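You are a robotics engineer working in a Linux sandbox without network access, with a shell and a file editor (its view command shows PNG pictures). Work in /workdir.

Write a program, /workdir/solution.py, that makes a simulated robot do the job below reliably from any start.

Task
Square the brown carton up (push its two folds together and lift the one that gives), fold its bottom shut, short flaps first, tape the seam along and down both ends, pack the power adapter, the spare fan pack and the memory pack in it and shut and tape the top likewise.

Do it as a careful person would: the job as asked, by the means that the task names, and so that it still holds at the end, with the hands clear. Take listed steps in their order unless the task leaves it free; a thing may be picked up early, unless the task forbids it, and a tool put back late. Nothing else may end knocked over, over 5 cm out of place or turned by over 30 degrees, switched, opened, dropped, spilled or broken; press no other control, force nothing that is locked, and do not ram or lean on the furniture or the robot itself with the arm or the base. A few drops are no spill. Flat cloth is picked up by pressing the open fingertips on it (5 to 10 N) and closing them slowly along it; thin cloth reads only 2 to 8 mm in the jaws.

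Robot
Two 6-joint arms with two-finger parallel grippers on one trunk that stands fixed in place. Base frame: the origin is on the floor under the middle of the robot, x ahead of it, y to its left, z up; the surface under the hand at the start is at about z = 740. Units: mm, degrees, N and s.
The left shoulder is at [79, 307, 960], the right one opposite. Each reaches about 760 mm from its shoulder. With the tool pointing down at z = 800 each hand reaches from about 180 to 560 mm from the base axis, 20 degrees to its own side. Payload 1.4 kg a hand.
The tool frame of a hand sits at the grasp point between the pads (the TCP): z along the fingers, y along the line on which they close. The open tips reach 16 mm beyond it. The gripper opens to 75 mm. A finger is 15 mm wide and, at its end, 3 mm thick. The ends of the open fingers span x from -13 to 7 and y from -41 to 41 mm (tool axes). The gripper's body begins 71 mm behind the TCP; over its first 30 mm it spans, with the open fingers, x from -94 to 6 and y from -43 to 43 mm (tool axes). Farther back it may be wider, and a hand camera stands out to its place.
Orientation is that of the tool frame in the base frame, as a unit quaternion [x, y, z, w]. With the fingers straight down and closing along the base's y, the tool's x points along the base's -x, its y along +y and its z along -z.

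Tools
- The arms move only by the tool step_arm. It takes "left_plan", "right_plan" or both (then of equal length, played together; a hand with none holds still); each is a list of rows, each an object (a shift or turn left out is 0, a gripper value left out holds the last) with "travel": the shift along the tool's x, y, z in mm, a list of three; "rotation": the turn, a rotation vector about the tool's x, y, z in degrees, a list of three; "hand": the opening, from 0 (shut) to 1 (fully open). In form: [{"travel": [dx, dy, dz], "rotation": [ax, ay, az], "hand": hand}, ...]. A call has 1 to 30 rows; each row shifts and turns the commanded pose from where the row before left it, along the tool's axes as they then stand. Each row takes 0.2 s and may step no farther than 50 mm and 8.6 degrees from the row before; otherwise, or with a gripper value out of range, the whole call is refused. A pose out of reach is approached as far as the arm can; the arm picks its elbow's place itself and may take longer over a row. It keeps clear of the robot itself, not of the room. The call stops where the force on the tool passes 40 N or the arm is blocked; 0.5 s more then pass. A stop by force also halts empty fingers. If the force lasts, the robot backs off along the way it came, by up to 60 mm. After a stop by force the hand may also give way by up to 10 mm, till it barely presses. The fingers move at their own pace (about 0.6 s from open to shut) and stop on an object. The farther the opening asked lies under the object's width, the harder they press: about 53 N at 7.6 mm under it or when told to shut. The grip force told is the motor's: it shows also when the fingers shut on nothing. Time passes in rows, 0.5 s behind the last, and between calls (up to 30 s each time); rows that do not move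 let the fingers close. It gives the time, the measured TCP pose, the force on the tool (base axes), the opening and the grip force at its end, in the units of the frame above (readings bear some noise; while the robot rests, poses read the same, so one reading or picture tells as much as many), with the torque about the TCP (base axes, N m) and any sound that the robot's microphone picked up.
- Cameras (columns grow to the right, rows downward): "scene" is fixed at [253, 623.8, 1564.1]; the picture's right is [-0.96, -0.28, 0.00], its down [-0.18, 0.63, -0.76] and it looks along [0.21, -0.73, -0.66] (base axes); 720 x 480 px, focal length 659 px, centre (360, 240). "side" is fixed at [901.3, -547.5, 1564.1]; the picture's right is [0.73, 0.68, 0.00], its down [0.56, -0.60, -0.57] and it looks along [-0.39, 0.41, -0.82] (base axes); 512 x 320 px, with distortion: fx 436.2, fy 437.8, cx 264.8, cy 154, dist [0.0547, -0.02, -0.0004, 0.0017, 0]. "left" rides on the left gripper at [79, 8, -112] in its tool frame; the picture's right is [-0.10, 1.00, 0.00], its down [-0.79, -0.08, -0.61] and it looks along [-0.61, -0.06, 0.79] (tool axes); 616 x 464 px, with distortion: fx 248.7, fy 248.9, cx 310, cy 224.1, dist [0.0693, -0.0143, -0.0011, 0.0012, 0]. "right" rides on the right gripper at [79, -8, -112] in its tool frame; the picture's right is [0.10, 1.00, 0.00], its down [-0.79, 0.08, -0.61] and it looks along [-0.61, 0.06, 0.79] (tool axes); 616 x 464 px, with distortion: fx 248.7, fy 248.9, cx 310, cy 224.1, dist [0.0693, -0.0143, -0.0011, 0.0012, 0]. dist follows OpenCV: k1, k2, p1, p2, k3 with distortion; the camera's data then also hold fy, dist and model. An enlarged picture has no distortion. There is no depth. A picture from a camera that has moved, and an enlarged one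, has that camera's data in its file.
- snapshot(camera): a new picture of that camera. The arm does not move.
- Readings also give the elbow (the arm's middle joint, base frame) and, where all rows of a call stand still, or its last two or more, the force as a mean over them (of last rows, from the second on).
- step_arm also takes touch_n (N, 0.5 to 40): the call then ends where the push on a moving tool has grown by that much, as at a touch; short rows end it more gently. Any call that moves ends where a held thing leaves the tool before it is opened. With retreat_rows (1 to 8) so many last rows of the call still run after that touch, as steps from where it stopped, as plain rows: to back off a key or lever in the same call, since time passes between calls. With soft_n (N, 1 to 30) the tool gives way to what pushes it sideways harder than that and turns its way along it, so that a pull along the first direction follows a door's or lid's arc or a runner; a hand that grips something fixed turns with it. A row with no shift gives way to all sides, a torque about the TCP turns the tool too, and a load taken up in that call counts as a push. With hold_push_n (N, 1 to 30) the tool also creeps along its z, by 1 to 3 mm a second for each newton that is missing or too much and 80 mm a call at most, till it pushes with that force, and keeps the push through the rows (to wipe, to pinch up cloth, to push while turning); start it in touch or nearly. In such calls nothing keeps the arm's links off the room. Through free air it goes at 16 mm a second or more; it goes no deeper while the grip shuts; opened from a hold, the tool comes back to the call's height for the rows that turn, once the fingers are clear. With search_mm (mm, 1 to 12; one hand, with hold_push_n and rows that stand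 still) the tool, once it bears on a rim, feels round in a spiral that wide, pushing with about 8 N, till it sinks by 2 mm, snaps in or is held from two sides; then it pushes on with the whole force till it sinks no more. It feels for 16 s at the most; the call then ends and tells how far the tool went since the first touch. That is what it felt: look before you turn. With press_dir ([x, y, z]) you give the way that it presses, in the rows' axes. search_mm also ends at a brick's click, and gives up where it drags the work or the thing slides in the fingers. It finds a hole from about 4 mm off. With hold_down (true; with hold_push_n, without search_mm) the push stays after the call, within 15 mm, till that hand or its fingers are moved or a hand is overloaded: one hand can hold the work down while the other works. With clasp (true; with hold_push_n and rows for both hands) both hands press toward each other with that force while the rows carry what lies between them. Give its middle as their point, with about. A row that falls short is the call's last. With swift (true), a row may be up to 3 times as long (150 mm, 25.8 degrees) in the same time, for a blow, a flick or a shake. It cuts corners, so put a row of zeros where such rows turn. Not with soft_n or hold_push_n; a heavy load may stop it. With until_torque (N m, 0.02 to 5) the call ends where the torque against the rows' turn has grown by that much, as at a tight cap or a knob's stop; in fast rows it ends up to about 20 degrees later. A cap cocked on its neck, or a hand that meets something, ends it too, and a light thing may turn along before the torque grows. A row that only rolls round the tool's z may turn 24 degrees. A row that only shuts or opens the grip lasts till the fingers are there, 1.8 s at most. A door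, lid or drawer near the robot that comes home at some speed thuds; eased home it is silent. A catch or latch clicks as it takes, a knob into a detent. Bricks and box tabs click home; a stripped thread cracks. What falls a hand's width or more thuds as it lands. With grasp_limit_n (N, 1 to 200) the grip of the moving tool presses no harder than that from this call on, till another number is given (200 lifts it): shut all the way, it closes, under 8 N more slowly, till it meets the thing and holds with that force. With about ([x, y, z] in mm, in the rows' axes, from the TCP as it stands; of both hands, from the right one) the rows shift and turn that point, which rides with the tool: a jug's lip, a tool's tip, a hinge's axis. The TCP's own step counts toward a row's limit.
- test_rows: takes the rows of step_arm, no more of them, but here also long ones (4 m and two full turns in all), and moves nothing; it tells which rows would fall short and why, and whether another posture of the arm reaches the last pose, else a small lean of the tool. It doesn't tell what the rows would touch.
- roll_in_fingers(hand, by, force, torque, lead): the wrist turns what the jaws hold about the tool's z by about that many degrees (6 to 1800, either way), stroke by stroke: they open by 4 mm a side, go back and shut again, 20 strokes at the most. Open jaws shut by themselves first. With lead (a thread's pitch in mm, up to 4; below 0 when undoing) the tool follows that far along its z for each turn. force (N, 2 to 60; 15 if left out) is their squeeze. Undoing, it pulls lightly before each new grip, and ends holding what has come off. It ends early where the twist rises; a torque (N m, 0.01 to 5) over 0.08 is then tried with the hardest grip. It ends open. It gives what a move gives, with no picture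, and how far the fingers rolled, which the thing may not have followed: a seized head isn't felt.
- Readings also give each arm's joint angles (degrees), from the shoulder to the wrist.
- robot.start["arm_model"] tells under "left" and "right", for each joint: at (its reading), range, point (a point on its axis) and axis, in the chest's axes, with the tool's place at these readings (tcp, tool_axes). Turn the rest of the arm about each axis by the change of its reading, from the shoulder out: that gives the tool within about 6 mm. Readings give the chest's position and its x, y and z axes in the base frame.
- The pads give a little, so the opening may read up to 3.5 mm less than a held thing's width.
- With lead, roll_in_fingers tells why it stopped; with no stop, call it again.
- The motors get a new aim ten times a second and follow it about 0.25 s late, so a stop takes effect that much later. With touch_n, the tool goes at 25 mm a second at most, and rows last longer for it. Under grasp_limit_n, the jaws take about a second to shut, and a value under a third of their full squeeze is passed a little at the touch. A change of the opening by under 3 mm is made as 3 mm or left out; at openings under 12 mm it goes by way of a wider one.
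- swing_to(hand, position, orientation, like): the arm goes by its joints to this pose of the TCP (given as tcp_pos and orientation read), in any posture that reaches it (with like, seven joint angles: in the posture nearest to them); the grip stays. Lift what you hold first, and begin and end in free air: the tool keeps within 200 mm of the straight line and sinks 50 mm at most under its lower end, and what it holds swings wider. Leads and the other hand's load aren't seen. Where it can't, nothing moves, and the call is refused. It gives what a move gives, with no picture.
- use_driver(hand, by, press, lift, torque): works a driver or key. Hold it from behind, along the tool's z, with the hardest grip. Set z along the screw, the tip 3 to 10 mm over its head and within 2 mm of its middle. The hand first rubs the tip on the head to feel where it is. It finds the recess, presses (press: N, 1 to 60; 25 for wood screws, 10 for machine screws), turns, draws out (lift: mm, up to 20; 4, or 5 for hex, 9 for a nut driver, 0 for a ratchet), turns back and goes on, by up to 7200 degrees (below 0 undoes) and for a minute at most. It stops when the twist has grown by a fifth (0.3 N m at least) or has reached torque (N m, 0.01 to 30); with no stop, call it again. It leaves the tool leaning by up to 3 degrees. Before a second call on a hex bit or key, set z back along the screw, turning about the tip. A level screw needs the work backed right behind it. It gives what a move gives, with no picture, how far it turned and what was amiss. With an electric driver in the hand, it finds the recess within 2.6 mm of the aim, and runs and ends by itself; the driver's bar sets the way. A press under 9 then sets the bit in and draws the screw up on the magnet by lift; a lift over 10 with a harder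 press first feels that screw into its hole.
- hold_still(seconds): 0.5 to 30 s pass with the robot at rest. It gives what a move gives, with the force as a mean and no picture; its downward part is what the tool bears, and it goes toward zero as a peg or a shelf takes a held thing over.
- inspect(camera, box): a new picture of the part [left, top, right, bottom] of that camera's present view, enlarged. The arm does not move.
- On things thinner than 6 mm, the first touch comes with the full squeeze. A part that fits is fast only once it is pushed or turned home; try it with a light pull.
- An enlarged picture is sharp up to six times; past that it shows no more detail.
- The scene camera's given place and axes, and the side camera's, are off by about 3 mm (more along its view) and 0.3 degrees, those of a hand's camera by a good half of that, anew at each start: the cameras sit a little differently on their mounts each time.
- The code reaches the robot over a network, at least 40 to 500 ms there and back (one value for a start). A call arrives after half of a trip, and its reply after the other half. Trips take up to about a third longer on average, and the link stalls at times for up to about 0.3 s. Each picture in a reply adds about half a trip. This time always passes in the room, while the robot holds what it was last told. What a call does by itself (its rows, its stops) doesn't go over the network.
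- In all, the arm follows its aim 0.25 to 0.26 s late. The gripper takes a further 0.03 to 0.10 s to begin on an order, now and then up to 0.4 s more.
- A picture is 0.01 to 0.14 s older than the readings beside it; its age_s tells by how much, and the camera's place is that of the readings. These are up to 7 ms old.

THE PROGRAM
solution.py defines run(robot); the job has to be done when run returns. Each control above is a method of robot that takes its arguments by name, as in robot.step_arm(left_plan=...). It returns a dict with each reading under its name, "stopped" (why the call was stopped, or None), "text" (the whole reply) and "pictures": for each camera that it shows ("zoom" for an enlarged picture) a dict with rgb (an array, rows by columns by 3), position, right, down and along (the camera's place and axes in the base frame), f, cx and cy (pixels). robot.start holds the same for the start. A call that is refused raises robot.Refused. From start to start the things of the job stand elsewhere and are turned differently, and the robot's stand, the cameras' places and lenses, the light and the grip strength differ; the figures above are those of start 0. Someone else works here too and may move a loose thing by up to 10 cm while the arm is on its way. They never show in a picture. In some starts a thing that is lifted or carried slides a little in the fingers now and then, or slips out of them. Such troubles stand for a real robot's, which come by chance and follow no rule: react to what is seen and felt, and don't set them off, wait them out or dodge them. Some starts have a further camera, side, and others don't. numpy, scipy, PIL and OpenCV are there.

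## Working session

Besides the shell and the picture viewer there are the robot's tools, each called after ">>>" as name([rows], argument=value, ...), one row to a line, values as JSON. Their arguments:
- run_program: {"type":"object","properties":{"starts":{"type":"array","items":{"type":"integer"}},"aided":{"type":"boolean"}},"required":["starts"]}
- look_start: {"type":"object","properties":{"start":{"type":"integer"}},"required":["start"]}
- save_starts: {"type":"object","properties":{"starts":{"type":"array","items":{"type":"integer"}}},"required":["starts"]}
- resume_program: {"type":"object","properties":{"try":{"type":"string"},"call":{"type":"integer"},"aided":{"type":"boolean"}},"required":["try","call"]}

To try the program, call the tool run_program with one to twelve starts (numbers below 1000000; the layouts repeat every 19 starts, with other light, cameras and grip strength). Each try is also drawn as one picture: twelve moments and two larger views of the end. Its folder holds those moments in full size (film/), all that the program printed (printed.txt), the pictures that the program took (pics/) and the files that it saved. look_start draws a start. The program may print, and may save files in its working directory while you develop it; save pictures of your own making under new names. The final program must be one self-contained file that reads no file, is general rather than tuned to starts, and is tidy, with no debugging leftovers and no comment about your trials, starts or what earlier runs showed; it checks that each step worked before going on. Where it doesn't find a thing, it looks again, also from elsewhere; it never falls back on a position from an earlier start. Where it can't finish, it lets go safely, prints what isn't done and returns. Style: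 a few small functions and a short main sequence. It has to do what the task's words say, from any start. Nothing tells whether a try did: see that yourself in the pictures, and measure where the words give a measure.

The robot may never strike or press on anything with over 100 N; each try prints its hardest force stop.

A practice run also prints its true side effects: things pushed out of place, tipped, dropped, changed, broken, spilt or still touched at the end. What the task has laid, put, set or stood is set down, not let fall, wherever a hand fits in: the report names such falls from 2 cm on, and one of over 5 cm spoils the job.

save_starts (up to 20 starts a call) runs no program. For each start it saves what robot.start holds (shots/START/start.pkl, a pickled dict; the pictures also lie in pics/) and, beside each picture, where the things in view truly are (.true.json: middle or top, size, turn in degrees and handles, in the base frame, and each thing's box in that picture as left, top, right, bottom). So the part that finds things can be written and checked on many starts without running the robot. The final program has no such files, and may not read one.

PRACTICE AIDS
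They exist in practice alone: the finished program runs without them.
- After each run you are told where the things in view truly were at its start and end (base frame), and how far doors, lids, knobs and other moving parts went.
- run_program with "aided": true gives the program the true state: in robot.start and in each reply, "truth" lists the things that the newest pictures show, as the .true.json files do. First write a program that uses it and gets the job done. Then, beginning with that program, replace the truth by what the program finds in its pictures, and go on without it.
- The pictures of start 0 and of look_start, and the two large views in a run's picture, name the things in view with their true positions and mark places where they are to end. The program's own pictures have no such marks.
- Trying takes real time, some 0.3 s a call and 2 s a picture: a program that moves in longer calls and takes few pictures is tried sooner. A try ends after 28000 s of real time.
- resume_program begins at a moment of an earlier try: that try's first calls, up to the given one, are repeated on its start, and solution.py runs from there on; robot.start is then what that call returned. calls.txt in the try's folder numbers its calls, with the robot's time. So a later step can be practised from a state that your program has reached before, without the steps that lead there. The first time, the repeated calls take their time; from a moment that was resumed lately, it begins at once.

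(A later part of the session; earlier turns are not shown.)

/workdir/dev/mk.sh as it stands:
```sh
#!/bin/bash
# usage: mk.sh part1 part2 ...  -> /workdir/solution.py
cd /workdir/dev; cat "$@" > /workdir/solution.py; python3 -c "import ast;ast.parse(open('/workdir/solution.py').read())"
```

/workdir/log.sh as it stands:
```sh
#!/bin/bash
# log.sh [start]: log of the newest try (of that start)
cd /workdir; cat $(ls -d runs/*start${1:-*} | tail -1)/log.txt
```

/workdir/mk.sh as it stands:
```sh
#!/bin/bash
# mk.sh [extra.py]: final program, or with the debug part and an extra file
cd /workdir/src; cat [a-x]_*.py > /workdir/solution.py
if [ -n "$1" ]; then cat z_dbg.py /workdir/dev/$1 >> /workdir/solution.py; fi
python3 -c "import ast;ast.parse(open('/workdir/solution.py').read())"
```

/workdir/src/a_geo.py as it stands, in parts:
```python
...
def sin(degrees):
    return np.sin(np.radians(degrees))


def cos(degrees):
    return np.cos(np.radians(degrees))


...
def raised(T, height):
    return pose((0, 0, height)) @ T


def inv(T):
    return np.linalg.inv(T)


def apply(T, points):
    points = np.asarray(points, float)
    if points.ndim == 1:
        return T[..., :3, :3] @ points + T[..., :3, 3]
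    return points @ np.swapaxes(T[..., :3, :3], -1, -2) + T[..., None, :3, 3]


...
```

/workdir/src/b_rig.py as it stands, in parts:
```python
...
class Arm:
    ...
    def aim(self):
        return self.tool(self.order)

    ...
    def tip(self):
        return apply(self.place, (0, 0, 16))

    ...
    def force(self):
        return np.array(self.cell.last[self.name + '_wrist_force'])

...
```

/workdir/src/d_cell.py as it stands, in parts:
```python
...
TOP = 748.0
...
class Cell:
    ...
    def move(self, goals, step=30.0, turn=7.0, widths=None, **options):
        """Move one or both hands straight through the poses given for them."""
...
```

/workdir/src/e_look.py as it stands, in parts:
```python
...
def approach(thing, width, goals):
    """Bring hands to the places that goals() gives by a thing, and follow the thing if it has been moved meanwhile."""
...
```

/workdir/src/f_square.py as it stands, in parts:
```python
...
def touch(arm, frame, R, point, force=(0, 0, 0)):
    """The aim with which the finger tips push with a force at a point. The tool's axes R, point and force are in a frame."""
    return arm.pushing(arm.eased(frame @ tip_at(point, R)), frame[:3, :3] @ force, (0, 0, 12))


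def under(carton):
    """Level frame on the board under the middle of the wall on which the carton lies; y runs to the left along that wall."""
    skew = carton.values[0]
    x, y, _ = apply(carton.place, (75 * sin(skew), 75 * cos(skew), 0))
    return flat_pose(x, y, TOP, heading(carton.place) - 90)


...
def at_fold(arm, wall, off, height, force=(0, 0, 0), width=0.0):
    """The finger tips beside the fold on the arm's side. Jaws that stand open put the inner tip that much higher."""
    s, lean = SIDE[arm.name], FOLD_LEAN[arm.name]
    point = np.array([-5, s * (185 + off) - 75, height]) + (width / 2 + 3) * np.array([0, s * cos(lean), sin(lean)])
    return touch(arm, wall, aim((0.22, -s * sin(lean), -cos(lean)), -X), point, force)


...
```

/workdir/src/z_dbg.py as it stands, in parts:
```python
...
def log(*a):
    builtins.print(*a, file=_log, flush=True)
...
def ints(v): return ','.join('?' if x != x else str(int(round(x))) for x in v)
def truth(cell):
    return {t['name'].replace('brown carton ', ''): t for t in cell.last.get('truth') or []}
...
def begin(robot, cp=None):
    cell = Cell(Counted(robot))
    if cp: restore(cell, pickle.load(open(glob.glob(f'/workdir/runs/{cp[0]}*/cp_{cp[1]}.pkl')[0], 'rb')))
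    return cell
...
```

>>> run_program(starts=[0,12,17], aided=true)

```text
start 0: the program ran to its end; ended at 224 s after 92 calls; force stops 0; side effects: none; picture: runs/064_start0/film.png
truly, at the start (base frame, mm): brown carton middle [474.0, -205.0, 750.0], turned -90.0 degrees; power adapter middle [619.0, -30.0, 763.0], turned -39.0 degrees; brown carton inside top [434.0, -205.0, 826.0], turned -90.0 degrees; spare fan pack middle [492.0, 3.0, 761.0], turned -49.0 degrees; memory pack middle [507.0, 146.0, 758.0], turned -27.0 degrees; brown carton back bottom flap middle [391.0, -355.0, 759.0], turned to 0.0 degrees (shut 90.0, open 0.0); brown carton front bottom flap middle [390.0, -205.0, 750.0], turned to 0.0 degrees (shut 90.0, open 0.0); brown carton left bottom flap middle [394.0, -170.0, 756.0], turned to 0.0 degrees (shut 90.0, open 0.0); brown carton back wall middle [474.0, -355.0, 759.0], turned to 178.0 degrees (shut 90.0, open 0.0); grey work board middle [504.0, -280.0, 744.0], turned -90.0 degrees; brown carton left wall middle [474.0, -170.0, 756.0], turned to 2.0 degrees (shut 90.0, open 0.0); brown carton back top flap middle [558.0, -355.0, 759.0], turned to 0.0 degrees (shut 90.0, open 0.0); brown carton front top flap middle [558.0, -205.0, 750.0], turned to 0.0 degrees (shut 90.0, open 0.0); brown carton left top flap middle [554.0, -170.0, 756.0], turned to 0.0 degrees (shut 90.0, open 0.0); red tape gun middle [501.0, -589.0, 777.0], turned 6.0 degrees
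truly, at the end (base frame, mm): brown carton middle [474.0, -205.0, 750.0], turned -90.0 degrees; power adapter middle [628.0, -38.0, 763.0], turned -38.0 degrees; brown carton inside top [434.0, -205.0, 826.0], turned -90.0 degrees; spare fan pack middle [383.0, 79.0, 761.0], turned -64.0 degrees; memory pack middle [505.0, 148.0, 758.0], turned -27.0 degrees; brown carton left top flap middle [554.0, -170.0, 756.0], turned to 0.0 degrees (shut 90.0, open 0.0); brown carton back bottom flap middle [391.0, -355.0, 759.0], turned to 0.0 degrees (shut 90.0, open 0.0); brown carton left wall middle [474.0, -170.0, 756.0], turned to 2.0 degrees (shut 90.0, open 0.0); brown carton front top flap middle [558.0, -205.0, 750.0], turned to 0.0 degrees (shut 90.0, open 0.0); carton leaflet middle [822.0, -147.0, 873.0], turned -95.0 degrees; brown carton back wall middle [474.0, -355.0, 759.0], turned to 178.0 degrees (shut 90.0, open 0.0); brown carton left bottom flap middle [394.0, -170.0, 756.0], turned to 0.0 degrees (shut 90.0, open 0.0); brown carton front bottom flap middle [390.0, -205.0, 750.0], turned to 0.0 degrees (shut 90.0, open 0.0); grey work board middle [504.0, -280.0, 744.0], turned -90.0 degrees; brown carton back top flap middle [558.0, -355.0, 759.0], turned to 0.0 degrees (shut 90.0, open 0.0); red tape gun middle [501.0, -588.0, 777.0], turned 6.0 degrees
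truly, parts that move: brown carton back bottom flap turns from 90 (shut) to 0 (open) degrees: 0 at the start, 0 to 0 on the way, 0 at the end; brown carton front bottom flap turns from 90 (shut) to 0 (open) degrees: 0 at the start, 0 to 0 on the way, 0 at the end; brown carton left bottom flap turns from 90 (shut) to 0 (open) degrees: 0 at the start, 0 to 0 on the way, 0 at the end; brown carton back wall turns from 90 (shut) to 0 (open) degrees: 178 at the start, 178 to 178 on the way, 178 at the end; brown carton left wall turns from 90 (shut) to 0 (open) degrees: 2 at the start, 2 to 2 on the way, 2 at the end; brown carton back top flap turns from 90 (shut) to 0 (open) degrees: 0 at the start, 0 to 0 on the way, 0 at the end; brown carton front top flap turns from 90 (shut) to 0 (open) degrees: 0 at the start, 0 to 0 on the way, 0 at the end; brown carton left top flap turns from 90 (shut) to 0 (open) degrees: 0 at the start, 0 to 0 on the way, 0 at the end

start 12: the program ran to its end; ended at 180 s after 91 calls; force stops 0; side effects: none; picture: runs/064_start12/film.png
truly, at the start (base frame, mm): brown carton middle [420.0, -173.0, 750.0], turned -90.0 degrees; power adapter middle [542.0, 14.0, 763.0], turned -87.0 degrees; brown carton inside top [380.0, -173.0, 826.0], turned -90.0 degrees; spare fan pack middle [433.0, 142.0, 761.0], turned 56.0 degrees; memory pack middle [590.0, 101.0, 758.0], turned -62.0 degrees; brown carton back bottom flap middle [335.0, -323.0, 759.0], turned to 0.0 degrees (shut 90.0, open 0.0); brown carton front bottom flap middle [336.0, -173.0, 750.0], turned to 0.0 degrees (shut 90.0, open 0.0); brown carton left bottom flap middle [340.0, -138.0, 756.0], turned to 0.0 degrees (shut 90.0, open 0.0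); brown carton right bottom flap middle [339.0, -358.0, 752.0], turned to -0.0 degrees (shut 90.0, open 0.0); brown carton back wall middle [419.0, -323.0, 759.0], turned to 178.0 degrees (shut 90.0, open 0.0); brown carton left wall middle [420.0, -138.0, 756.0], turned to 2.0 degrees (shut 90.0, open 0.0); grey work board middle [449.0, -248.0, 744.0], turned -90.0 degrees; brown carton right wall middle [419.0, -358.0, 752.0], turned to 2.0 degrees (shut 90.0, open 0.0); brown carton back top flap middle [503.0, -323.0, 759.0], turned to 0.0 degrees (shut 90.0, open 0.0); brown carton front top flap middle [503.0, -173.0, 750.0], turned to 0.0 degrees (shut 90.0, open 0.0); brown carton left top flap middle [500.0, -138.0, 756.0], turned to 0.0 degrees (shut 90.0, open 0.0)
truly, at the end (base frame, mm): brown carton middle [428.0, -66.0, 750.0], turned -82.0 degrees; power adapter middle [324.0, 59.0, 763.0], turned -72.0 degrees; brown carton inside top [389.0, -71.0, 826.0], turned -82.0 degrees; spare fan pack middle [433.0, 142.0, 761.0], turned 56.0 degrees; memory pack middle [590.0, 101.0, 758.0], turned -62.0 degrees; brown carton left wall middle [423.0, -31.0, 756.0], turned to 2.0 degrees (shut 90.0, open 0.0); brown carton left bottom flap middle [344.0, -42.0, 756.0], turned to -0.2 degrees (shut 90.0, open 0.0); brown carton back wall middle [449.0, -214.0, 759.0], turned to 178.0 degrees (shut 90.0, open 0.0); brown carton right wall middle [454.0, -249.0, 752.0], turned to 2.0 degrees (shut 90.0, open 0.0); brown carton left top flap middle [502.0, -20.0, 756.0], turned to 0.2 degrees (shut 90.0, open 0.0); brown carton right bottom flap middle [375.0, -260.0, 752.0], turned to -0.0 degrees (shut 90.0, open 0.0); brown carton back bottom flap middle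 [366.0, -226.0, 759.0], turned to 0.3 degrees (shut 90.0, open 0.0); grey work board middle [449.0, -248.0, 744.0], turned -90.0 degrees; brown carton front bottom flap middle [345.0, -78.0, 750.0], turned to 0.6 degrees (shut 90.0, open 0.0); brown carton front top flap middle [511.0, -54.0, 750.0], turned to 0.2 degrees (shut 90.0, open 0.0); brown carton right top flap middle [533.0, -238.0, 752.0], turned to 0.1 degrees (shut 90.0, open 0.0)
truly, parts that move: brown carton back bottom flap turns from 90 (shut) to 0 (open) degrees: 0 at the start, 0 to 0.3 on the way, 0.3 at the end; brown carton front bottom flap turns from 90 (shut) to 0 (open) degrees: 0 at the start, 0 to 1 on the way, 0.6 at the end; brown carton left bottom flap turns from 90 (shut) to 0 (open) degrees: 0 at the start, -0.6 to 0 on the way, -0.2 at the end; brown carton right bottom flap turns from 90 (shut) to 0 (open) degrees: -0 at the start, -0 to -0 on the way, -0 at the end; brown carton back wall turns from 90 (shut) to 0 (open) degrees: 178 at the start, 178 to 178 on the way, 178 at the end; brown carton left wall turns from 90 (shut) to 0 (open) degrees: 2 at the start, 2 to 2 on the way, 2 at the end; brown carton right wall turns from 90 (shut) to 0 (open) degrees: 2 at the start, 2 to 2 on the way, 2 at the end; brown carton back top flap turns from 90 (shut) to 0 (open) degrees: 0 at the start, 0 to 0.2 on the way, 0.2 at the end

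start 17: the program ran to its end; ended at 208 s after 120 calls; force stops 0; side effects: parcel is still touched; parcel left is still touched; picture: runs/064_start17/film.png
truly, at the start (base frame, mm): brown carton middle [380.0, -155.0, 750.0], turned -90.0 degrees; power adapter middle [521.0, 80.0, 763.0], turned 72.0 degrees; brown carton inside top [340.0, -155.0, 826.0], turned -90.0 degrees; spare fan pack middle [333.0, 8.0, 761.0], turned -106.0 degrees; memory pack middle [347.0, 149.0, 758.0], turned 93.0 degrees; brown carton front bottom flap middle [296.0, -155.0, 750.0], turned to 0.0 degrees (shut 90.0, open 0.0); brown carton left bottom flap middle [300.0, -120.0, 756.0], turned to 0.0 degrees (shut 90.0, open 0.0); brown carton left wall middle [380.0, -120.0, 756.0], turned to 2.0 degrees (shut 90.0, open 0.0); brown carton back wall middle [380.0, -305.0, 759.0], turned to 178.0 degrees (shut 90.0, open 0.0); brown carton back bottom flap middle [296.0, -305.0, 759.0], turned to 0.0 degrees (shut 90.0, open 0.0); grey work board middle [410.0, -230.0, 744.0], turned -90.0 degrees; brown carton front top flap middle [464.0, -155.0, 750.0], turned to 0.0 degrees (shut 90.0, open 0.0); brown carton right bottom flap middle [300.0, -340.0, 752.0], turned to -0.0 degrees (shut 90.0, open 0.0); brown carton right wall middle [380.0, -340.0, 752.0], turned to 2.0 degrees (shut 90.0, open 0.0); brown carton left top flap middle [460.0, -120.0, 756.0], turned to 0.0 degrees (shut 90.0, open 0.0); brown carton back top flap middle [464.0, -305.0, 759.0], turned to 0.0 degrees (shut 90.0, open 0.0)
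truly, at the end (base frame, mm): brown carton middle [357.0, -251.0, 750.0], turned -75.0 degrees; power adapter middle [521.0, 80.0, 763.0], turned 72.0 degrees; brown carton inside top [319.0, -261.0, 826.0], turned -75.0 degrees; spare fan pack middle [334.0, 51.0, 761.0], turned -92.0 degrees; memory pack middle [347.0, 149.0, 758.0], turned 93.0 degrees; brown carton back wall middle [395.0, -396.0, 759.0], turned to 178.0 degrees (shut 90.0, open 0.0); brown carton back bottom flap middle [314.0, -417.0, 759.0], turned to 0.0 degrees (shut 90.0, open 0.0); brown carton left wall middle [348.0, -217.0, 756.0], turned to 2.0 degrees (shut 90.0, open 0.0); brown carton left bottom flap middle [271.0, -237.0, 756.0], turned to 0.0 degrees (shut 90.0, open 0.0); brown carton left top flap middle [426.0, -197.0, 756.0], turned to 0.0 degrees (shut 90.0, open 0.0); brown carton back top flap middle [476.0, -375.0, 759.0], turned to 0.0 degrees (shut 90.0, open 0.0); grey work board middle [410.0, -230.0, 744.0], turned -90.0 degrees; brown carton front bottom flap middle [276.0, -272.0, 750.0], turned to 0.0 degrees (shut 90.0, open 0.0); brown carton front top flap middle [438.0, -230.0, 750.0], turned to 0.0 degrees (shut 90.0, open 0.0); red tape gun middle [405.0, -558.0, 777.0], turned -6.0 degrees; carton leaflet middle [750.0, -181.0, 873.0], turned -84.0 degrees
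truly, parts that move: brown carton front bottom flap turns from 90 (shut) to 0 (open) degrees: 0 at the start, 0 to 0 on the way, 0 at the end; brown carton left bottom flap turns from 90 (shut) to 0 (open) degrees: 0 at the start, 0 to 0 on the way, 0 at the end; brown carton left wall turns from 90 (shut) to 0 (open) degrees: 2 at the start, 2 to 2 on the way, 2 at the end; brown carton back wall turns from 90 (shut) to 0 (open) degrees: 178 at the start, 178 to 178 on the way, 178 at the end; brown carton back bottom flap turns from 90 (shut) to 0 (open) degrees: 0 at the start, 0 to 0 on the way, 0 at the end; brown carton front top flap turns from 90 (shut) to 0 (open) degrees: 0 at the start, 0 to 0 on the way, 0 at the end; brown carton right bottom flap turns from 90 (shut) to 0 (open) degrees: -0 at the start, -0 to 0.1 on the way, 0 at the end; brown carton right wall turns from 90 (shut) to 0 (open) degrees: 2 at the start, 2 to 2 on the way, 2 at the end
```

```bash
cd /workdir; for s in 0 12 17; do echo "=== $s"; ./log.sh $s | sed -n '/CHECKPOINT surveyed/,$p' | cut -c1-150; done
```

```text
=== 0
CHECKPOINT surveyed 30 t 69.2
see46 scene fan pack 0.97/37 d3.1 err 1,-1,0 0.2
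see47 left fan pack 1.00/125 d0.7 err 2,0,0 0.2
[34] l 288,-44,-26 F-1,-1,-1 w75 | 474,-280,753 y90 t0 88,0,0,0,0
[35] l 287,-6,-26 F-2,0,-3 w75 | 474,-280,753 y90 t0 88,0,0,0,0
[36] l 288,-2,-26 F0,0,0 w55 | 474,-280,753 y90 t0 88,0,0,0,0
[37] l 289,-15,-25 F1,1,0 w55 | 474,-280,753 y90 t0 88,0,0,0,0
[38] l 362,-49,84 F-2,0,-2 w55 | 474,-280,753 y90 t0 88,0,0,0,0
[39] l 361,-20,83 F-1,-1,0 w55 | 474,-280,753 y90 t0 88,0,0,0,0
[40] l 361,-4,83 F0,0,0 w55 | 474,-280,753 y90 t0 88,0,0,0,0
[41] l 362,-2,84 F0,0,0 w75 | 474,-280,753 y90 t0 88,0,0,0,0
[42] l 364,-58,87 F-1,0,0 w75 | 474,-280,753 y90 t0 88,0,0,0,0
see48 left fan pack 0.99/86 d1.3 err 0,1,0 0.2
see49 scene power adapter NO
see50 left power adapter 0.75/104 d2.1 err 5,-3,0 -0.9
[49] l 396,-65,-87 F1,0,0 | 474,-280,753 y90 t0 88,0,0,0,0
see51 left power adapter 0.81/69 d2.2 err 0,-2,-1 0.2
see52 scene power adapter 0.96/23 d5.2 err 1,-1,-1 -0.2
see53 left power adapter NO
[56] l 397,-66,-87 F-1,1,0 | 474,-280,753 y90 t0 88,0,0,0,0
see54 left power adapter 0.80/69 d2.2 err 1,-3,-1 -0.0
see55 scene power adapter 0.89/25 d5.0 err 1,-1,-1 -0.1
see56 left power adapter NO
[63] l 397,-65,-89 F0,2,1 | 474,-280,753 y90 t0 88,0,0,0,0
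see57 left power adapter 0.78/67 d2.4 err 1,-3,-1 0.3
see58 scene power adapter 0.89/24 d5.1 err 1,-1,-1 0.3
see59 left power adapter NO
[70] l 394,-64,-92 F0,1,-1 | 474,-280,753 y90 t0 88,0,0,0,0
see60 left power adapter 0.86/72 d2.2 err 1,-3,-1 0.6
see61 scene power adapter NO
see62 left power adapter NO
see63 left power adapter 0.98/104 d1.4 err 3,0,-1 1.0
see64 scene power adapter NO
see65 left power adapter NO
see66 left power adapter 0.98/105 d1.4 err 3,0,-1 1.0
see67 scene power adapter NO
see68 left power adapter NO
see69 left power adapter 0.98/106 d1.4 err 3,0,-2 0.9
see70 scene power adapter NO
see71 left power adapter NO
see72 left power adapter 0.98/105 d1.4 err 3,0,-2 1.1
Traceback (most recent call last):
  File "solution.py", line 1501, in run
    make_room(cell); checkpoint(cell, 'room')
    ~~~~~~~~~^^^^^^
  File "solution.py", line 1352, in make_room
    park(min(packs, key=lambda pack: parking(pack) is None))
    ~~~~^^^^^^^^^^^^^^^^^^^^^^^^^^^^^^^^^^^^^^^^^^^^^^^^^^^^
  File "solution.py", line 1339, in park
    draw_near(pack)
    ~~~~~~~~~^^^^^^
  File "solution.py", line 1331, in draw_near
    approach(pack, 0, lambda: {arm: finger(45 * Z)})
    ~~~~~~~~^^^^^^^^^^^^^^^^^^^^^^^^^^^^^^^^^^^^^^^^
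  File "solution.py", line 939, in approach
    raise Trouble(f'the {thing.name} is not seen from near by')
<run_path>.Trouble: the power adapter is not seen from near by

=== 12
CHECKPOINT surveyed 33 t 75.0
see28 scene power adapter NO
see29 left power adapter 0.83/91 d1.5 err 4,-2,-1 0.3
[37] l 262,-37,-144 F3,0,5 w75 | 420,-248,753 y90 t0 88,0,0,0,0
[38] l 261,-5,-147 F0,0,0 w75 | 420,-248,753 y90 t0 88,0,0,0,0
[39] l 261,-1,-145 F-1,-1,-1 w46 | 420,-248,753 y90 t0 88,0,0,0,0
[40] l 263,-5,-141 F1,2,2 w46 | 420,-248,753 y90 t0 88,0,0,0,0
[41] l 317,-43,80 F-1,2,-2 w46 | 420,-248,753 y90 t0 88,0,0,0,0
[42] l 313,-15,79 F0,2,0 w46 | 420,-248,753 y90 t0 88,0,0,0,0
[43] l 313,0,78 F1,1,0 w46 | 420,-248,753 y90 t0 88,0,0,0,0
[44] l 313,1,77 F-1,-1,1 w75 | 420,-248,753 y90 t0 88,0,0,0,0
[45] l 314,-58,79 F1,1,-1 w75 | 420,-248,753 y90 t0 88,0,0,0,0
see30 left power adapter 0.99/71 d1.4 err -2,0,0 0.2
CHECKPOINT room 47 t 103.4
see31 scene carton 1.00/104 d1.7 err -2,-2,2,0 T 88,0,0,0,0 E 87,1,0,1,0
see32 left carton 0.85/127 d2.3 err -2,-2,2,0 T 88,0,0,0,0 E 88,1,0,1,0
see33 right carton 0.83/125 d2.1 err -2,-2,1,0 T 88,0,0,0,0 E 88,1,0,0,0
[53] l 208,5,13 F3,-4,2 r -211,-9,5 F2,-5,2 w18 | 420,-248,753 y90 t0 88,0,0,0,0
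[54] l 185,8,16 F2,-2,1 r -185,-5,7 F-3,0,-3 w18 | 420,-248,753 y89 t1 88,0,0,0,0
[55] l 183,8,15 F5,-3,2 r -178,-5,10 F-6,-3,-1 w18 | 420,-249,753 y89 t1 88,0,0,0,0
[56] l 183,9,16 F7,-8,1 r -178,-4,8 F-11,-1,-2 w14 | 420,-248,764 y89 t3 88,0,0,0,0
[57] l 183,8,16 F8,-8,-1 r -177,-5,8 F-13,-1,0 w14 | 420,-248,764 y89 t3 88,0,0,0,0
[58] l 182,8,16 F12,-9,0 r -176,-6,7 F-16,-1,2 w14 | 420,-248,764 y89 t3 88,0,0,0,0
[59] l 180,7,16 F14,-10,0 r -176,-6,7 F-19,0,-1 w14 | 421,-247,764 y89 t3 88,0,0,0,0
[60] l 182,8,16 F13,-10,-1 r -175,-6,7 F-22,-1,-2 w13 | 423,-246,775 y90 t6 88,0,0,0,0
[61] l 183,9,17 F8,-11,0 r -178,-6,7 F-16,1,-2 w13 | 425,-243,787 y91 t10 88,0,0,1,0
[62] l 184,9,17 F3,-10,0 r -179,-5,7 F-12,0,-2 w13 | 428,-237,801 y92 t14 88,-1,0,1,0
[63] l 187,13,16 F3,-9,0 r -166,-10,25 F-1,0,-2 | 426,-246,753 y91 t2 88,0,0,1,0
[64] l 204,-63,8 F0,1,0 r -207,-63,21 F-1,1,0 | 427,-247,753 y92 t0 88,0,0,1,0
see34 left carton NO
see35 left carton 1.00/87 d8.3 err -3,-3,2,0 T 88,0,0,1,0 E 88,0,0,0,0
see36 scene carton 0.87/84 d2.4 err -2,-2,2,0 T 88,0,0,1,0 E 88,0,0,0,0
see37 left carton 0.99/187 d1.7 err -2,-2,2,0 T 88,0,0,1,0 E 88,0,0,0,0
see38 scene carton 1.00/107 d1.8 err -2,-2,2,0 T 88,0,0,1,0 E 88,0,0,0,0
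see39 left carton 0.85/131 d2.3 err -2,-2,2,0 T 88,0,0,1,0 E 88,0,0,0,0
see40 right carton 0.77/114 d2.2 err -2,-2,1,0 T 88,0,0,1,0 E 88,0,0,0,0
[78] l 209,5,12 F3,-5,2 r -205,-11,7 F4,-6,1 w20 | 427,-247,753 y92 t0 88,0,0,1,0
[79] l 185,6,9 F3,-3,1 r -185,-4,11 F1,-3,2 w20 | 426,-247,753 y92 t1 88,0,0,1,0
[80] l 184,5,10 F4,-2,0 r -176,-4,11 F-5,-1,0 w20 | 426,-250,753 y92 t1 88,0,0,1,0
[81] l 183,6,12 F8,-8,0 r -175,-6,9 F-14,0,-1 w17 | 427,-248,763 y92 t3 88,0,0,1,0
[82] l 182,5,11 F10,-10,1 r -174,-5,8 F-15,0,-1 w17 | 426,-247,764 y92 t4 88,0,0,1,0
[83] l 181,4,11 F12,-8,0 r -174,-7,11 F-20,0,-1 w16 | 428,-246,764 y92 t4 88,0,0,1,0
[84] l 181,5,11 F16,-9,-1 r -172,-7,10 F-24,0,-1 w16 | 428,-246,765 y92 t4 88,0,0,1,0
[85] l 180,4,11 F14,-11,0 r -174,-6,9 F-24,1,-2 w15 | 429,-243,775 y93 t7 88,-1,0,1,0
[86] l 182,6,11 F10,-11,-1 r -175,-6,9 F-20,0,0 w14 | 431,-241,787 y93 t10 88,-1,0,1,0
[87] l 184,6,12 F4,-11,-2 r -176,-4,10 F-16,-1,1 w14 | 434,-235,801 y94 t15 88,-1,0,1,0
[88] l 186,7,11 F-1,-9,-2 r -178,-4,10 F-13,0,0 w14 | 434,-228,811 y94 t19 88,-1,0,1,0
[89] l 187,7,12 F-1,-12,0 r -177,-7,11 F-19,-1,2 w14 | 445,-221,825 y97 t23 88,-1,0,1,0
[90] l 188,6,13 F-2,-14,-2 r -177,-6,11 F-23,0,5 w13 | 466,-207,837 y105 t27 88,-1,0,1,0
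      [91] heard: thud / stopped in row 12 (right hand): the held thing left the tool; the commanded pose is now the measured one
[91] l 185,-95,6 F0,1,0 | 438,-140,753 y98 t0 88,0,0,1,0
Traceback (most recent call last):
  File "solution.py", line 1502, in run
    square(cell); checkpoint(cell, 'square')
    ~~~~~~^^^^^^
  File "solution.py", line 1085, in square
    wall, start = push_folds(cell, width, force), 100
                  ~~~~~~~~~~^^^^^^^^^^^^^^^^^^^^
  File "solution.py", line 1058, in push_folds
    left.move(at_fold(left, wall, 5, 8), at_fold(left, wall, 130, 130), step=20)
    ~~~~~~~~~^^^^^^^^^^^^^^^^^^^^^^^^^^^^^^^^^^^^^^^^^^^^^^^^^^^^^^^^^^^^^^^^^^^
  File "solution.py", line 310, in move
    return self.cell.move({self: poses}, widths={self: width}, **options)
           ~~~~~~~~~~~~~~^^^^^^^^^^^^^^^^^^^^^^^^^^^^^^^^^^^^^^^^^^^^^^^^
  File "solution.py", line 792, in move
    return self.play({arm: arm.joints(np.array(path[1:])) for arm, path in paths.items()}, widths or {}, **options)
           ~~~~~~~~~^^^^^^^^^^^^^^^^^^^^^^^^^^^^^^^^^^^^^^^^^^^^^^^^^^^^^^^^^^^^^^^^^^^^^^^^^^^^^^^^^^^^^^^^^^^^^^^
  File "solution.py", line 1487, in play
    return _play(self, paths, widths, **options)
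  File "solution.py", line 781, in play
    raise Trouble(f'a move was stopped: {self.last["stopped"] or "out of reach"}')
<run_path>.Trouble: a move was stopped: stopped in row 12 (right hand): the held thing left the tool; the commanded pose is now the measured one

=== 17
CHECKPOINT surveyed 30 t 58.7
see29 scene fan pack 1.00/24 d4.0 err 1,1,0 -0.1
see30 left fan pack 0.98/106 d0.8 err 1,2,-1 0.4
[34] l 236,-40,41 F-1,0,-2 w75 | 380,-230,753 y90 t0 88,0,0,0,0
[35] l 236,-1,41 F0,0,1 w75 | 380,-230,753 y90 t0 88,0,0,0,0
[36] l 237,1,41 F0,0,-1 w55 | 380,-230,753 y90 t0 88,0,0,0,0
[37] l 239,-12,42 F-1,1,1 w55 | 380,-230,753 y90 t0 88,0,0,0,0
[38] l 284,-48,40 F-2,1,-1 w55 | 380,-230,753 y90 t0 88,0,0,0,0
[39] l 283,-19,39 F1,1,1 w55 | 380,-230,753 y90 t0 88,0,0,0,0
[40] l 283,-3,38 F-1,1,-1 w55 | 380,-230,753 y90 t0 88,0,0,0,0
[41] l 285,-1,38 F0,0,0 w75 | 380,-230,753 y90 t0 88,0,0,0,0
[42] l 286,-57,40 F-1,1,0 w75 | 380,-230,753 y90 t0 88,0,0,0,0
see31 left fan pack 1.00/79 d1.1 err 0,2,0 0.8
CHECKPOINT room 44 t 82.3
see32 scene carton 0.98/101 d1.8 err 1,1,2,0 T 88,0,0,0,0 E 88,1,0,1,0
see33 left carton 0.98/111 d2.3 err 1,1,2,0 T 88,0,0,0,0 E 88,1,0,1,0
see34 right carton 0.84/125 d2.1 err 1,1,2,0 T 88,0,0,0,0 E 88,1,0,1,0
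[50] l 211,3,8 F2,-5,2 r -203,-7,4 F3,-6,3 w18 | 380,-230,753 y90 t0 88,0,0,0,0
[51] l 188,6,7 F3,-2,-1 r -180,-5,10 F-2,-3,0 w18 | 380,-231,753 y90 t1 88,0,0,0,0
[52] l 186,6,7 F6,-3,1 r -174,-5,12 F-4,-3,-1 w18 | 380,-232,753 y90 t1 88,0,0,0,0
[53] l 186,7,7 F5,-5,1 r -117,-35,29 F-1,1,-1 | 381,-239,753 y91 t1 88,0,0,0,0
[54] l 187,8,6 F1,-2,1 r -92,-44,36 F-1,1,0 | 381,-247,753 y93 t2 88,0,0,0,0
[55] l 188,-1,6 F1,-1,-1 r -69,-50,40 F-2,0,-1 | 380,-256,753 y93 t0 88,0,0,0,0
[56] l 188,0,4 F2,1,0 r -44,-58,45 F0,0,-1 | 380,-266,753 y94 t2 88,0,0,0,0
[57] l 188,1,4 F0,0,0 r -35,-75,44 F-1,0,-2 | 380,-266,753 y94 t2 88,0,0,0,0
[58] l 199,2,4 F0,0,0 r -51,-86,35 F0,1,-1 | 380,-266,753 y94 t0 88,0,0,0,0
[59] l 203,3,0 F-2,-3,0 r -59,-100,22 F-2,0,-2 | 380,-266,753 y94 t0 88,0,0,0,0
[60] l 209,4,-2 F-4,-4,-1 r -60,-114,12 F1,1,1 | 380,-266,753 y94 t0 88,0,0,0,0
[61] l 210,4,-2 F-3,-6,0 r -16,-132,8 F-1,0,-1 | 380,-266,753 y94 t0 88,0,0,0,0
[62] l 210,4,-2 F-3,-6,1 r 30,-134,3 F-1,0,-2 | 380,-266,753 y94 t0 88,0,0,0,0
[63] l 354,-123,-20 F0,2,0 | 380,-266,753 y94 t0 88,0,0,0,0
[65] l 191,-130,-8 F-1,-1,-1 | 380,-266,753 y94 t0 88,0,0,0,0
[66] r -38,-184,10 F1,1,2 | 380,-266,753 y94 t0 88,0,0,0,0
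[67] l 281,-81,-8 F-2,0,-2 | 380,-266,753 y94 t0 88,0,0,?,0
[68] l 282,-80,-8 F-1,0,0 | 380,-266,753 y94 t0 88,0,0,?,0
[69] l 148,-186,-10 F-2,-1,0 | 380,-266,753 y94 t0 88,0,0,?,0
see35 left carton 0.99/177 d3.4 err 3,6,1,0 T 88,0,0,0,0 E 88,0,0,0,0
see36 left carton NO
see37 scene carton 0.92/176 d1.7 err 2,4,1,0 T 88,0,0,0,0 E 88,0,0,0,0
see38 left carton 1.00/132 d1.5 err 1,3,2,0 T 88,0,0,0,0 E 88,1,0,1,0
see39 scene carton 1.00/102 d1.9 err 1,1,2,0 T 88,0,0,0,0 E 88,1,0,1,1
see40 left carton NO
see41 right carton 0.90/131 d2.3 err 2,2,2,0 T 88,0,0,0,0 E 88,1,0,1,0
[83] l 212,4,8 F2,-4,2 r -198,-38,3 F1,-18,2 w19 | 380,-266,753 y94 t0 88,0,0,0,0
[84] l 188,3,5 F1,-1,0 r -166,-19,13 F2,-9,3 w20 | 380,-269,753 y95 t0 88,0,0,0,0
[85] l 188,-2,2 F1,0,1 r -132,-16,23 F-1,-3,0 w20 | 382,-283,753 y96 t1 88,0,0,0,0
[86] l 189,1,3 F1,-3,1 r -90,-38,31 F-1,0,0 | 381,-283,753 y96 t0 88,0,0,0,0
[87] l 188,0,2 F0,0,-1 r -64,-48,36 F0,0,0 | 382,-290,753 y97 t0 88,0,0,0,0
[88] l 188,1,-18 F4,1,1 r -41,-60,30 F-1,0,0 | 370,-296,754 y101 t1 88,0,0,?,0
[89] l 188,1,-19 F4,0,1 r -9,-70,29 F0,1,0 | 373,-307,757 y102 t3 88,0,0,0,0
[90] l 188,1,-20 F4,0,1 r 0,-86,28 F-1,1,-1 | 373,-307,757 y102 t3 88,0,0,0,0
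[91] l 195,-5,-23 F-1,-1,0 r -24,-94,23 F0,1,-1 | 373,-307,753 y102 t0 88,0,0,0,0
[92] l 207,3,-26 F-1,-2,1 r -41,-103,14 F-2,1,-1 | 373,-307,753 y102 t0 88,0,0,?,0
[93] l 214,5,-29 F-2,-6,1 r -54,-113,5 F0,-1,0 | 373,-307,753 y102 t0 88,0,0,?,0
[94] l 214,5,-29 F-3,-4,2 r -10,-132,-4 F-2,0,-2 | 373,-307,753 y102 t0 88,0,0,0,0
[95] l 214,5,-29 F-3,-6,1 r 36,-133,-9 F-2,0,-2 | 373,-307,753 y102 t0 88,0,?,0,0
[96] l 354,-125,-59 F-1,0,-2 | 373,-307,753 y102 t0 88,0,?,0,0
[98] l 193,-129,-34 F-2,0,-2 | 373,-307,753 y102 t0 88,0,?,0,0
[99] r -31,-183,7 F0,0,-1 | 373,-307,753 y102 t0 88,0,0,0,0
[100] l 286,-78,-40 F-1,0,-2 | 373,-307,753 y102 t0 88,0,0,?,0
[101] l 286,-78,-40 F-1,1,0 | 373,-307,753 y102 t0 88,0,0,?,0
[102] l 152,-186,-33 F6,2,1 | 373,-307,753 y102 t0 88,0,0,?,0
see42 left carton 0.98/145 d3.1 err 4,6,0,-1 T 88,0,0,0,0 E 88,0,0,0,0
see43 left carton 0.98/42 d5.3 err 4,4,1,0 T 88,0,0,0,0 E 88,0,0,0,0
see44 scene carton 0.95/159 d1.9 err 2,4,1,0 T 88,0,0,0,0 E 88,0,0,0,1
see45 left carton 0.97/114 d1.8 err 2,4,1,0 T 88,0,0,0,0 E 88,0,0,1,1
see46 scene carton 0.98/110 d2.5 err 2,3,1,0 T 88,0,0,0,0 E 88,0,0,1,1
see47 left carton NO
see48 right carton 0.98/105 d2.5 err 2,3,1,0 T 88,0,0,0,0 E 88,1,0,1,1
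[116] l 211,4,5 F3,-5,1 r -197,-50,1 F1,-18,2 w13 | 372,-305,753 y102 t0 88,0,0,0,0
[117] l 189,3,5 F5,-4,2 r -193,-50,0 F-7,-22,0 w14 | 372,-305,753 y102 t0 88,0,0,0,0
[118] l 189,2,5 F4,0,1 r -137,-25,11 F3,-5,0 w14 | 373,-311,753 y103 t1 88,0,0,0,0
[119] l 188,2,2 F5,-5,-1 r -88,-43,24 F-3,1,-2 | 375,-317,753 y104 t0 88,0,0,0,0
[120] l 188,1,3 F4,-1,1 r -62,-56,25 F2,-1,1 | 376,-324,753 y104 t0 88,0,0,0,0
[120] l 188,1,3 F4,-1,1 r -62,-56,25 F2,-1,1 | 376,-324,753 y104 t0 88,0,0,0,0
Traceback (most recent call last):
  File "solution.py", line 1502, in run
    square(cell); checkpoint(cell, 'square')
    ~~~~~~^^^^^^
  File "solution.py", line 1085, in square
    wall, start = push_folds(cell, width, force), 100
                  ~~~~~~~~~~^^^^^^^^^^^^^^^^^^^^
  File "solution.py", line 1046, in push_folds
    push(at_fold(right, wall, 0, 22, (0, share * force, 0)), 0.7 * share * force)
    ~~~~^^^^^^^^^^^^^^^^^^^^^^^^^^^^^^^^^^^^^^^^^^^^^^^^^^^^^^^^^^^^^^^^^^^^^^^^^
  File "solution.py", line 1041, in push
    cell.move({left: [at_fold(left, wall, off, 0, (0, -counter, -down))], right: [right_aim]}, step=9, widths={right: jaws})
    ~~~~~~~~~^^^^^^^^^^^^^^^^^^^^^^^^^^^^^^^^^^^^^^^^^^^^^^^^^^^^^^^^^^^^^^^^^^^^^^^^^^^^^^^^^^^^^^^^^^^^^^^^^^^^^^^^^^^^^^^
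  File "solution.py", line 792, in move
    return self.play({arm: arm.joints(np.array(path[1:])) for arm, path in paths.items()}, widths or {}, **options)
           ~~~~~~~~~^^^^^^^^^^^^^^^^^^^^^^^^^^^^^^^^^^^^^^^^^^^^^^^^^^^^^^^^^^^^^^^^^^^^^^^^^^^^^^^^^^^^^^^^^^^^^^^
  File "solution.py", line 1487, in play
    return _play(self, paths, widths, **options)
  File "solution.py", line 772, in play
    plans = {arm.name + '_plan': arm.rows(path[first:first + 30], widths.get(arm)) for arm, path in paths.items()}
                                 ~~~~~~~~^^^^^^^^^^^^^^^^^^^^^^^^^^^^^^^^^^^^^^^^^
  File "solution.py", line 298, in rows
    raise Trouble(f'the {self.name} hand cannot reach its aim')
<run_path>.Trouble: the right hand cannot reach its aim
```

```bash
cd /workdir && ls runs | tail -12; for r in 061 062 063; do echo == $r; cat runs/${r}_start12/log.txt | grep -v '^see' | cut -c1-250 | head -14; done; ls runs/061_start12 | head -20
```

```text
057_start9
058_start0
059_start15
059_start18
060_start12
060_start17
061_start12
062_start12
063_start12
064_start0
064_start12
064_start17
== 061
      [47] stopped in row 3 (right hand): the arm was blocked (hand on something outside); the commanded pose is now the measured one
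Traceback (most recent call last):
  File "solution.py", line 1335, in run
    cell.move({left: [L(0, 0, (0, -0.75 * F, -10))], right: [R(0, 1 + lift * F, (0, F, 0))]}, step=10)
    ~~~~~~~~~^^^^^^^^^^^^^^^^^^^^^^^^^^^^^^^^^^^^^^^^^^^^^^^^^^^^^^^^^^^^^^^^^^^^^^^^^^^^^^^^^^^^^^^^^
  File "solution.py", line 792, in move
    return self.play({arm: arm.joints(np.array(path[1:])) for arm, path in paths.items()}, widths or {}, **options)
           ~~~~~~~~~^^^^^^^^^^^^^^^^^^^^^^^^^^^^^^^^^^^^^^^^^^^^^^^^^^^^^^^^^^^^^^^^^^^^^^^^^^^^^^^^^^^^^^^^^^^^^^^
  File "solution.py", line 1313, in play
    return _play(self, paths, widths, **options)
  File "solution.py", line 781, in play
    raise Trouble(f'a move was stopped: {self.last["stopped"] or "out of reach"}')
<run_path>.Trouble: a move was stopped: stopped in row 3 (right hand): the arm was blocked (hand on something outside); the commanded pose is now the measured one

== 062
30 11 w11.1 l-5,125,-3 r-11,-241,10 | 2N z32 a2.0 | 5N z34 a2.0 | 8N z36 a2.0 | 11N z38 a2.0 | 13N z39 a2.0 | 16N z39 a12.5
30 15 w15.1 l-8,124,-3 r-12,-240,8 | -1N z33 a2.0 | 5N z36 a2.0 | 5N z38 a2.0 | 10N z40 a2.0 | 11N z42 a2.0 | 16N z43 a2.0
      [63] stopped in row 9 (right hand): the held thing left the tool; the commanded pose is now the measured one
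(self, paths, widths, **options)
  File "solution.py", line 781, in play
    raise Trouble(f'a move was stopped: {self.last["stopped"] or "out of reach"}')
<run_path>.Trouble: a move was stopped: stopped in row 9 (right hand): the held thing left the tool; the commanded pose is now the measured one

== 063
33 0 26 14 l-9,115,0 r-9,-263,5 | 11:9 z23 a2.0 | 14:12 z26 a2.2 | 17:15 z27 a9.5
33 0 26 10 l-11,113,0 r-7,-263,4 | 11:9 z24 a2.0 | 14:12 z25 a2.0 | 17:17 z27 a2.0 | 20:15 z28 a10.0
33 0 26 6 l-11,114,0 r-5,-260,4 | 11:10 z23 a2.0 | 14:13 z25 a2.0 | 17:14 z26 a2.0 | 20:18 z28 a2.0 | 23:20 z28 a2.0 | 26:22 z29 a2.0 | 28:23 z30 a2.0
33 0 26 18 l-11,113,0 r-6,-266,7 | 11:10 z24 a2.0 | 14:10 z26 a8.6
45 0 26 12 l-11,115,0 r-6,-262,5 | 11:9 z23 a2.0 | 14:11 z26 a2.0 | 17:16 z27 a2.0 | 20:17 z29 a2.0 | 23:18 z29 a2.0 | 26:22 z29 a2.0 | 28:23 z29 a2.0
33 4 26 12 l-11,115,2 r-6,-264,5 | 11:11 z24 a2.0 | 14:13 z26 a2.0 | 17:16 z27 a2.0 | 20:19 z28 a2.0 | 23:20 z29 a2.0 | 26:22 z30 a2.0 | 28:24 z30 a10.8
22 0 26 12 l-10,112,0 r-5,-264,5 | 11:9 z24 a2.0 | 14:12 z26 a2.0 | 17:15 z28 a2.0 | 20:17 z29 a2.0 | 23:17 z31 a10.7
33 0 26 0 l-14,111,0 r-6,-258,2 | 11:10 z22 a2.0 | 14:10 z25 a2.0 | 17:15 z27 a2.0 | 20:17 z28 a2.0 | 23:19 z30 a2.0 | 26:21 z30 a2.0 | 28:24 z31 a2.0
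calls.txt
film
film.png
log.txt
pics
printed.txt
s001.jpg
s001.pkl
s002.jpg
s002.pkl
s003.jpg
s003.pkl
solution.py
```

```bash
cd /workdir && cat > dev/x3.py <<'E'
def run(robot):
    cell = begin(robot, ('064_start12', 'room'))
    left, right, carton = cell.left, cell.right, cell.carton
    def ang(): return truth(cell)['right wall']['now']
    def R(lean, off, z, F=(0, 0, 0)):
        return touch(right, under(carton), aim((0.15, sin(lean), -cos(lean)), -X), (-5, -110 - np.sqrt(150 ** 2 - (z * 0.64) ** 2) - off - 4 + 7 * sin(lean), z), F)
    L = lambda *a: at_fold(left, under(carton), *a)
    for lean, F in ((0, 22), (6, 22), (-6, 22), (3, 18), (0, 16), (-3, 25), (10, 22), (0, 22)):
        o = ''
        try:
            approach(carton, 0, lambda: {left: L(20, 60), right: R(lean, 20, 60)})
            cell.move({left: [L(14, 0, (0, 0, -3))], right: [R(lean, 14, 0, (0, 0, -3))]}, step=10)
            cell.move({left: [L(0, 0, (0, -4, -3)), L(0, 0, (0, -7, -5))], right: [R(lean, 0, 0, (0, 4, -3)), R(lean, 0, 0, (0, 9, -2))]}, step=8)
            o = f'{lean} F{F} l{ints(apply(inv(under(carton)), left.tip))} r{ints(apply(inv(under(carton)), right.tip))}'
            for z in range(8, 100, 12):
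                cell.move({left: [L(0, 0, (0, -0.7 * F, -9))], right: [R(lean, 0, z, (0, F, 0))]}, step=8)
                o += f' | {-right.force[1]:.0f}N z{right.tip[2] - TOP:.0f} a{ang():.0f}'
                if ang() > 6: break
            log(o)
            cell.move({left: [L(0, 0, (0, -4, -6))], right: [R(lean, 0, 1, (0, 6, 0))]}, step=10)
            cell.move({left: [L(0, 0), L(20, 5), L(20, 60)], right: [R(lean, 0, 1), R(lean, 20, 5), R(lean, 20, 60)]}, step=15)
            log('   ->', ang())
        except Trouble as e:
            log(o, str(e)[:80]); cell.move({a: [raised(a.aim, 40)] for a in (left, right)})
E
./mk.sh x3.py
```

```text
(no output)
```

>>> resume_program(try="064_start12", call=47, aided=true)

```text
start 12: the program ran to its end; ended at 268 s after 114 calls; force stops 0; side effects: none; picture: runs/065_start12/film.png
truly, at the start (base frame, mm): brown carton middle [420.0, -173.0, 750.0], turned -90.0 degrees; power adapter middle [542.0, 14.0, 763.0], turned -87.0 degrees; brown carton inside top [380.0, -173.0, 826.0], turned -90.0 degrees; spare fan pack middle [433.0, 142.0, 761.0], turned 56.0 degrees; memory pack middle [590.0, 101.0, 758.0], turned -62.0 degrees; brown carton back bottom flap middle [335.0, -323.0, 759.0], turned to 0.0 degrees (shut 90.0, open 0.0); brown carton front bottom flap middle [336.0, -173.0, 750.0], turned to 0.0 degrees (shut 90.0, open 0.0); brown carton left bottom flap middle [340.0, -138.0, 756.0], turned to 0.0 degrees (shut 90.0, open 0.0); brown carton right bottom flap middle [339.0, -358.0, 752.0], turned to -0.0 degrees (shut 90.0, open 0.0); brown carton back wall middle [419.0, -323.0, 759.0], turned to 178.0 degrees (shut 90.0, open 0.0); brown carton left wall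 middle [420.0, -138.0, 756.0], turned to 2.0 degrees (shut 90.0, open 0.0); grey work board middle [449.0, -248.0, 744.0], turned -90.0 degrees; brown carton right wall middle [419.0, -358.0, 752.0], turned to 2.0 degrees (shut 90.0, open 0.0); brown carton back top flap middle [503.0, -323.0, 759.0], turned to 0.0 degrees (shut 90.0, open 0.0); brown carton front top flap middle [503.0, -173.0, 750.0], turned to 0.0 degrees (shut 90.0, open 0.0); brown carton left top flap middle [500.0, -138.0, 756.0], turned to 0.0 degrees (shut 90.0, open 0.0)
truly, at the end (base frame, mm): brown carton middle [423.0, -160.0, 750.0], turned -88.0 degrees; power adapter middle [324.0, 59.0, 763.0], turned -72.0 degrees; brown carton inside top [383.0, -161.0, 826.0], turned -88.0 degrees; spare fan pack middle [433.0, 142.0, 761.0], turned 56.0 degrees; memory pack middle [590.0, 101.0, 758.0], turned -62.0 degrees; brown carton right wall middle [429.0, -344.0, 765.0], turned to 11.4 degrees (shut 90.0, open 0.0); brown carton left wall middle [421.0, -123.0, 768.0], turned to 11.4 degrees (shut 90.0, open 0.0); red tape gun middle [444.0, -556.0, 777.0], turned 6.0 degrees; brown carton left top flap middle [501.0, -120.0, 768.0], turned to 0.0 degrees (shut 90.0, open 0.0); brown carton right bottom flap middle [349.0, -346.0, 765.0], turned to -0.0 degrees (shut 90.0, open 0.0); brown carton back wall middle [428.0, -307.0, 783.0], turned to 168.6 degrees (shut 90.0, open 0.0); brown carton left bottom flap middle [342.0, -126.0, 768.0], turned to -0.0 degrees (shut 90.0, open 0.0); brown carton back bottom flap middle [344.0, -310.0, 783.0], turned to -0.0 degrees (shut 90.0, open 0.0); brown carton back top flap middle [511.0, -304.0, 783.0], turned to 0.0 degrees (shut 90.0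, open 0.0); brown carton front top flap middle [506.0, -157.0, 750.0], turned to 0.1 degrees (shut 90.0, open 0.0); brown carton front bottom flap middle [339.0, -163.0, 750.0], turned to 0.3 degrees (shut 90.0, open 0.0)
truly, parts that move: brown carton back bottom flap turns from 90 (shut) to 0 (open) degrees: 0 at the start, 0 to 0 on the way, -0 at the end; brown carton front bottom flap turns from 90 (shut) to 0 (open) degrees: 0 at the start, 0 to 0.3 on the way, 0.3 at the end; brown carton left bottom flap turns from 90 (shut) to 0 (open) degrees: 0 at the start, 0 to 0 on the way, -0 at the end; brown carton right bottom flap turns from 90 (shut) to 0 (open) degrees: -0 at the start, -0 to -0 on the way, -0 at the end; brown carton back wall turns from 90 (shut) to 0 (open) degrees: 178 at the start, 156.7 to 178 on the way, 168.6 at the end; brown carton left wall turns from 90 (shut) to 0 (open) degrees: 2 at the start, 2 to 23.3 on the way, 11.4 at the end; brown carton right wall turns from 90 (shut) to 0 (open) degrees: 2 at the start, 2 to 23.3 on the way, 11.4 at the end; brown carton back top flap turns from 90 (shut) to 0 (open) degrees: 0 at the start, 0 to 0 on the way, 0 at the end
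```

```bash
cd /workdir && ./log.sh 12 | grep -v '^see' | cut -c1-220
```

```text
0 F22 l-12,112,1 r-5,-261,-1 | 18N z8 a6 | 19N z21 a10
   -> 2.0
6 F22 l-11,113,1 r-4,-258,0 | 21N z10 a6 | 19N z21 a10
   -> 2.0
-6 F22 l-11,112,2 r-5,-262,-1 | 20N z7 a2 | 20N z18 a2 | 19N z32 a2 | 20N z46 a2 | 20N z60 a2 | 19N z72 a2 | 13N z86 a23
   -> 4.9
3 F18 l-11,112,1 r-5,-260,-1 | 18N z10 a9
   -> 7.0
0 F16 l-11,111,1 r-4,-263,-1 | 15N z10 a11
   -> 9.7
-3 F25 l-12,113,0 r-5,-263,-1 | 24N z18 a17
   -> 11.2
 the carton is not seen from near by
0 F22 l-11,112,1 r-5,-263,-1 | 23N z18 a18
   -> 11.4
```

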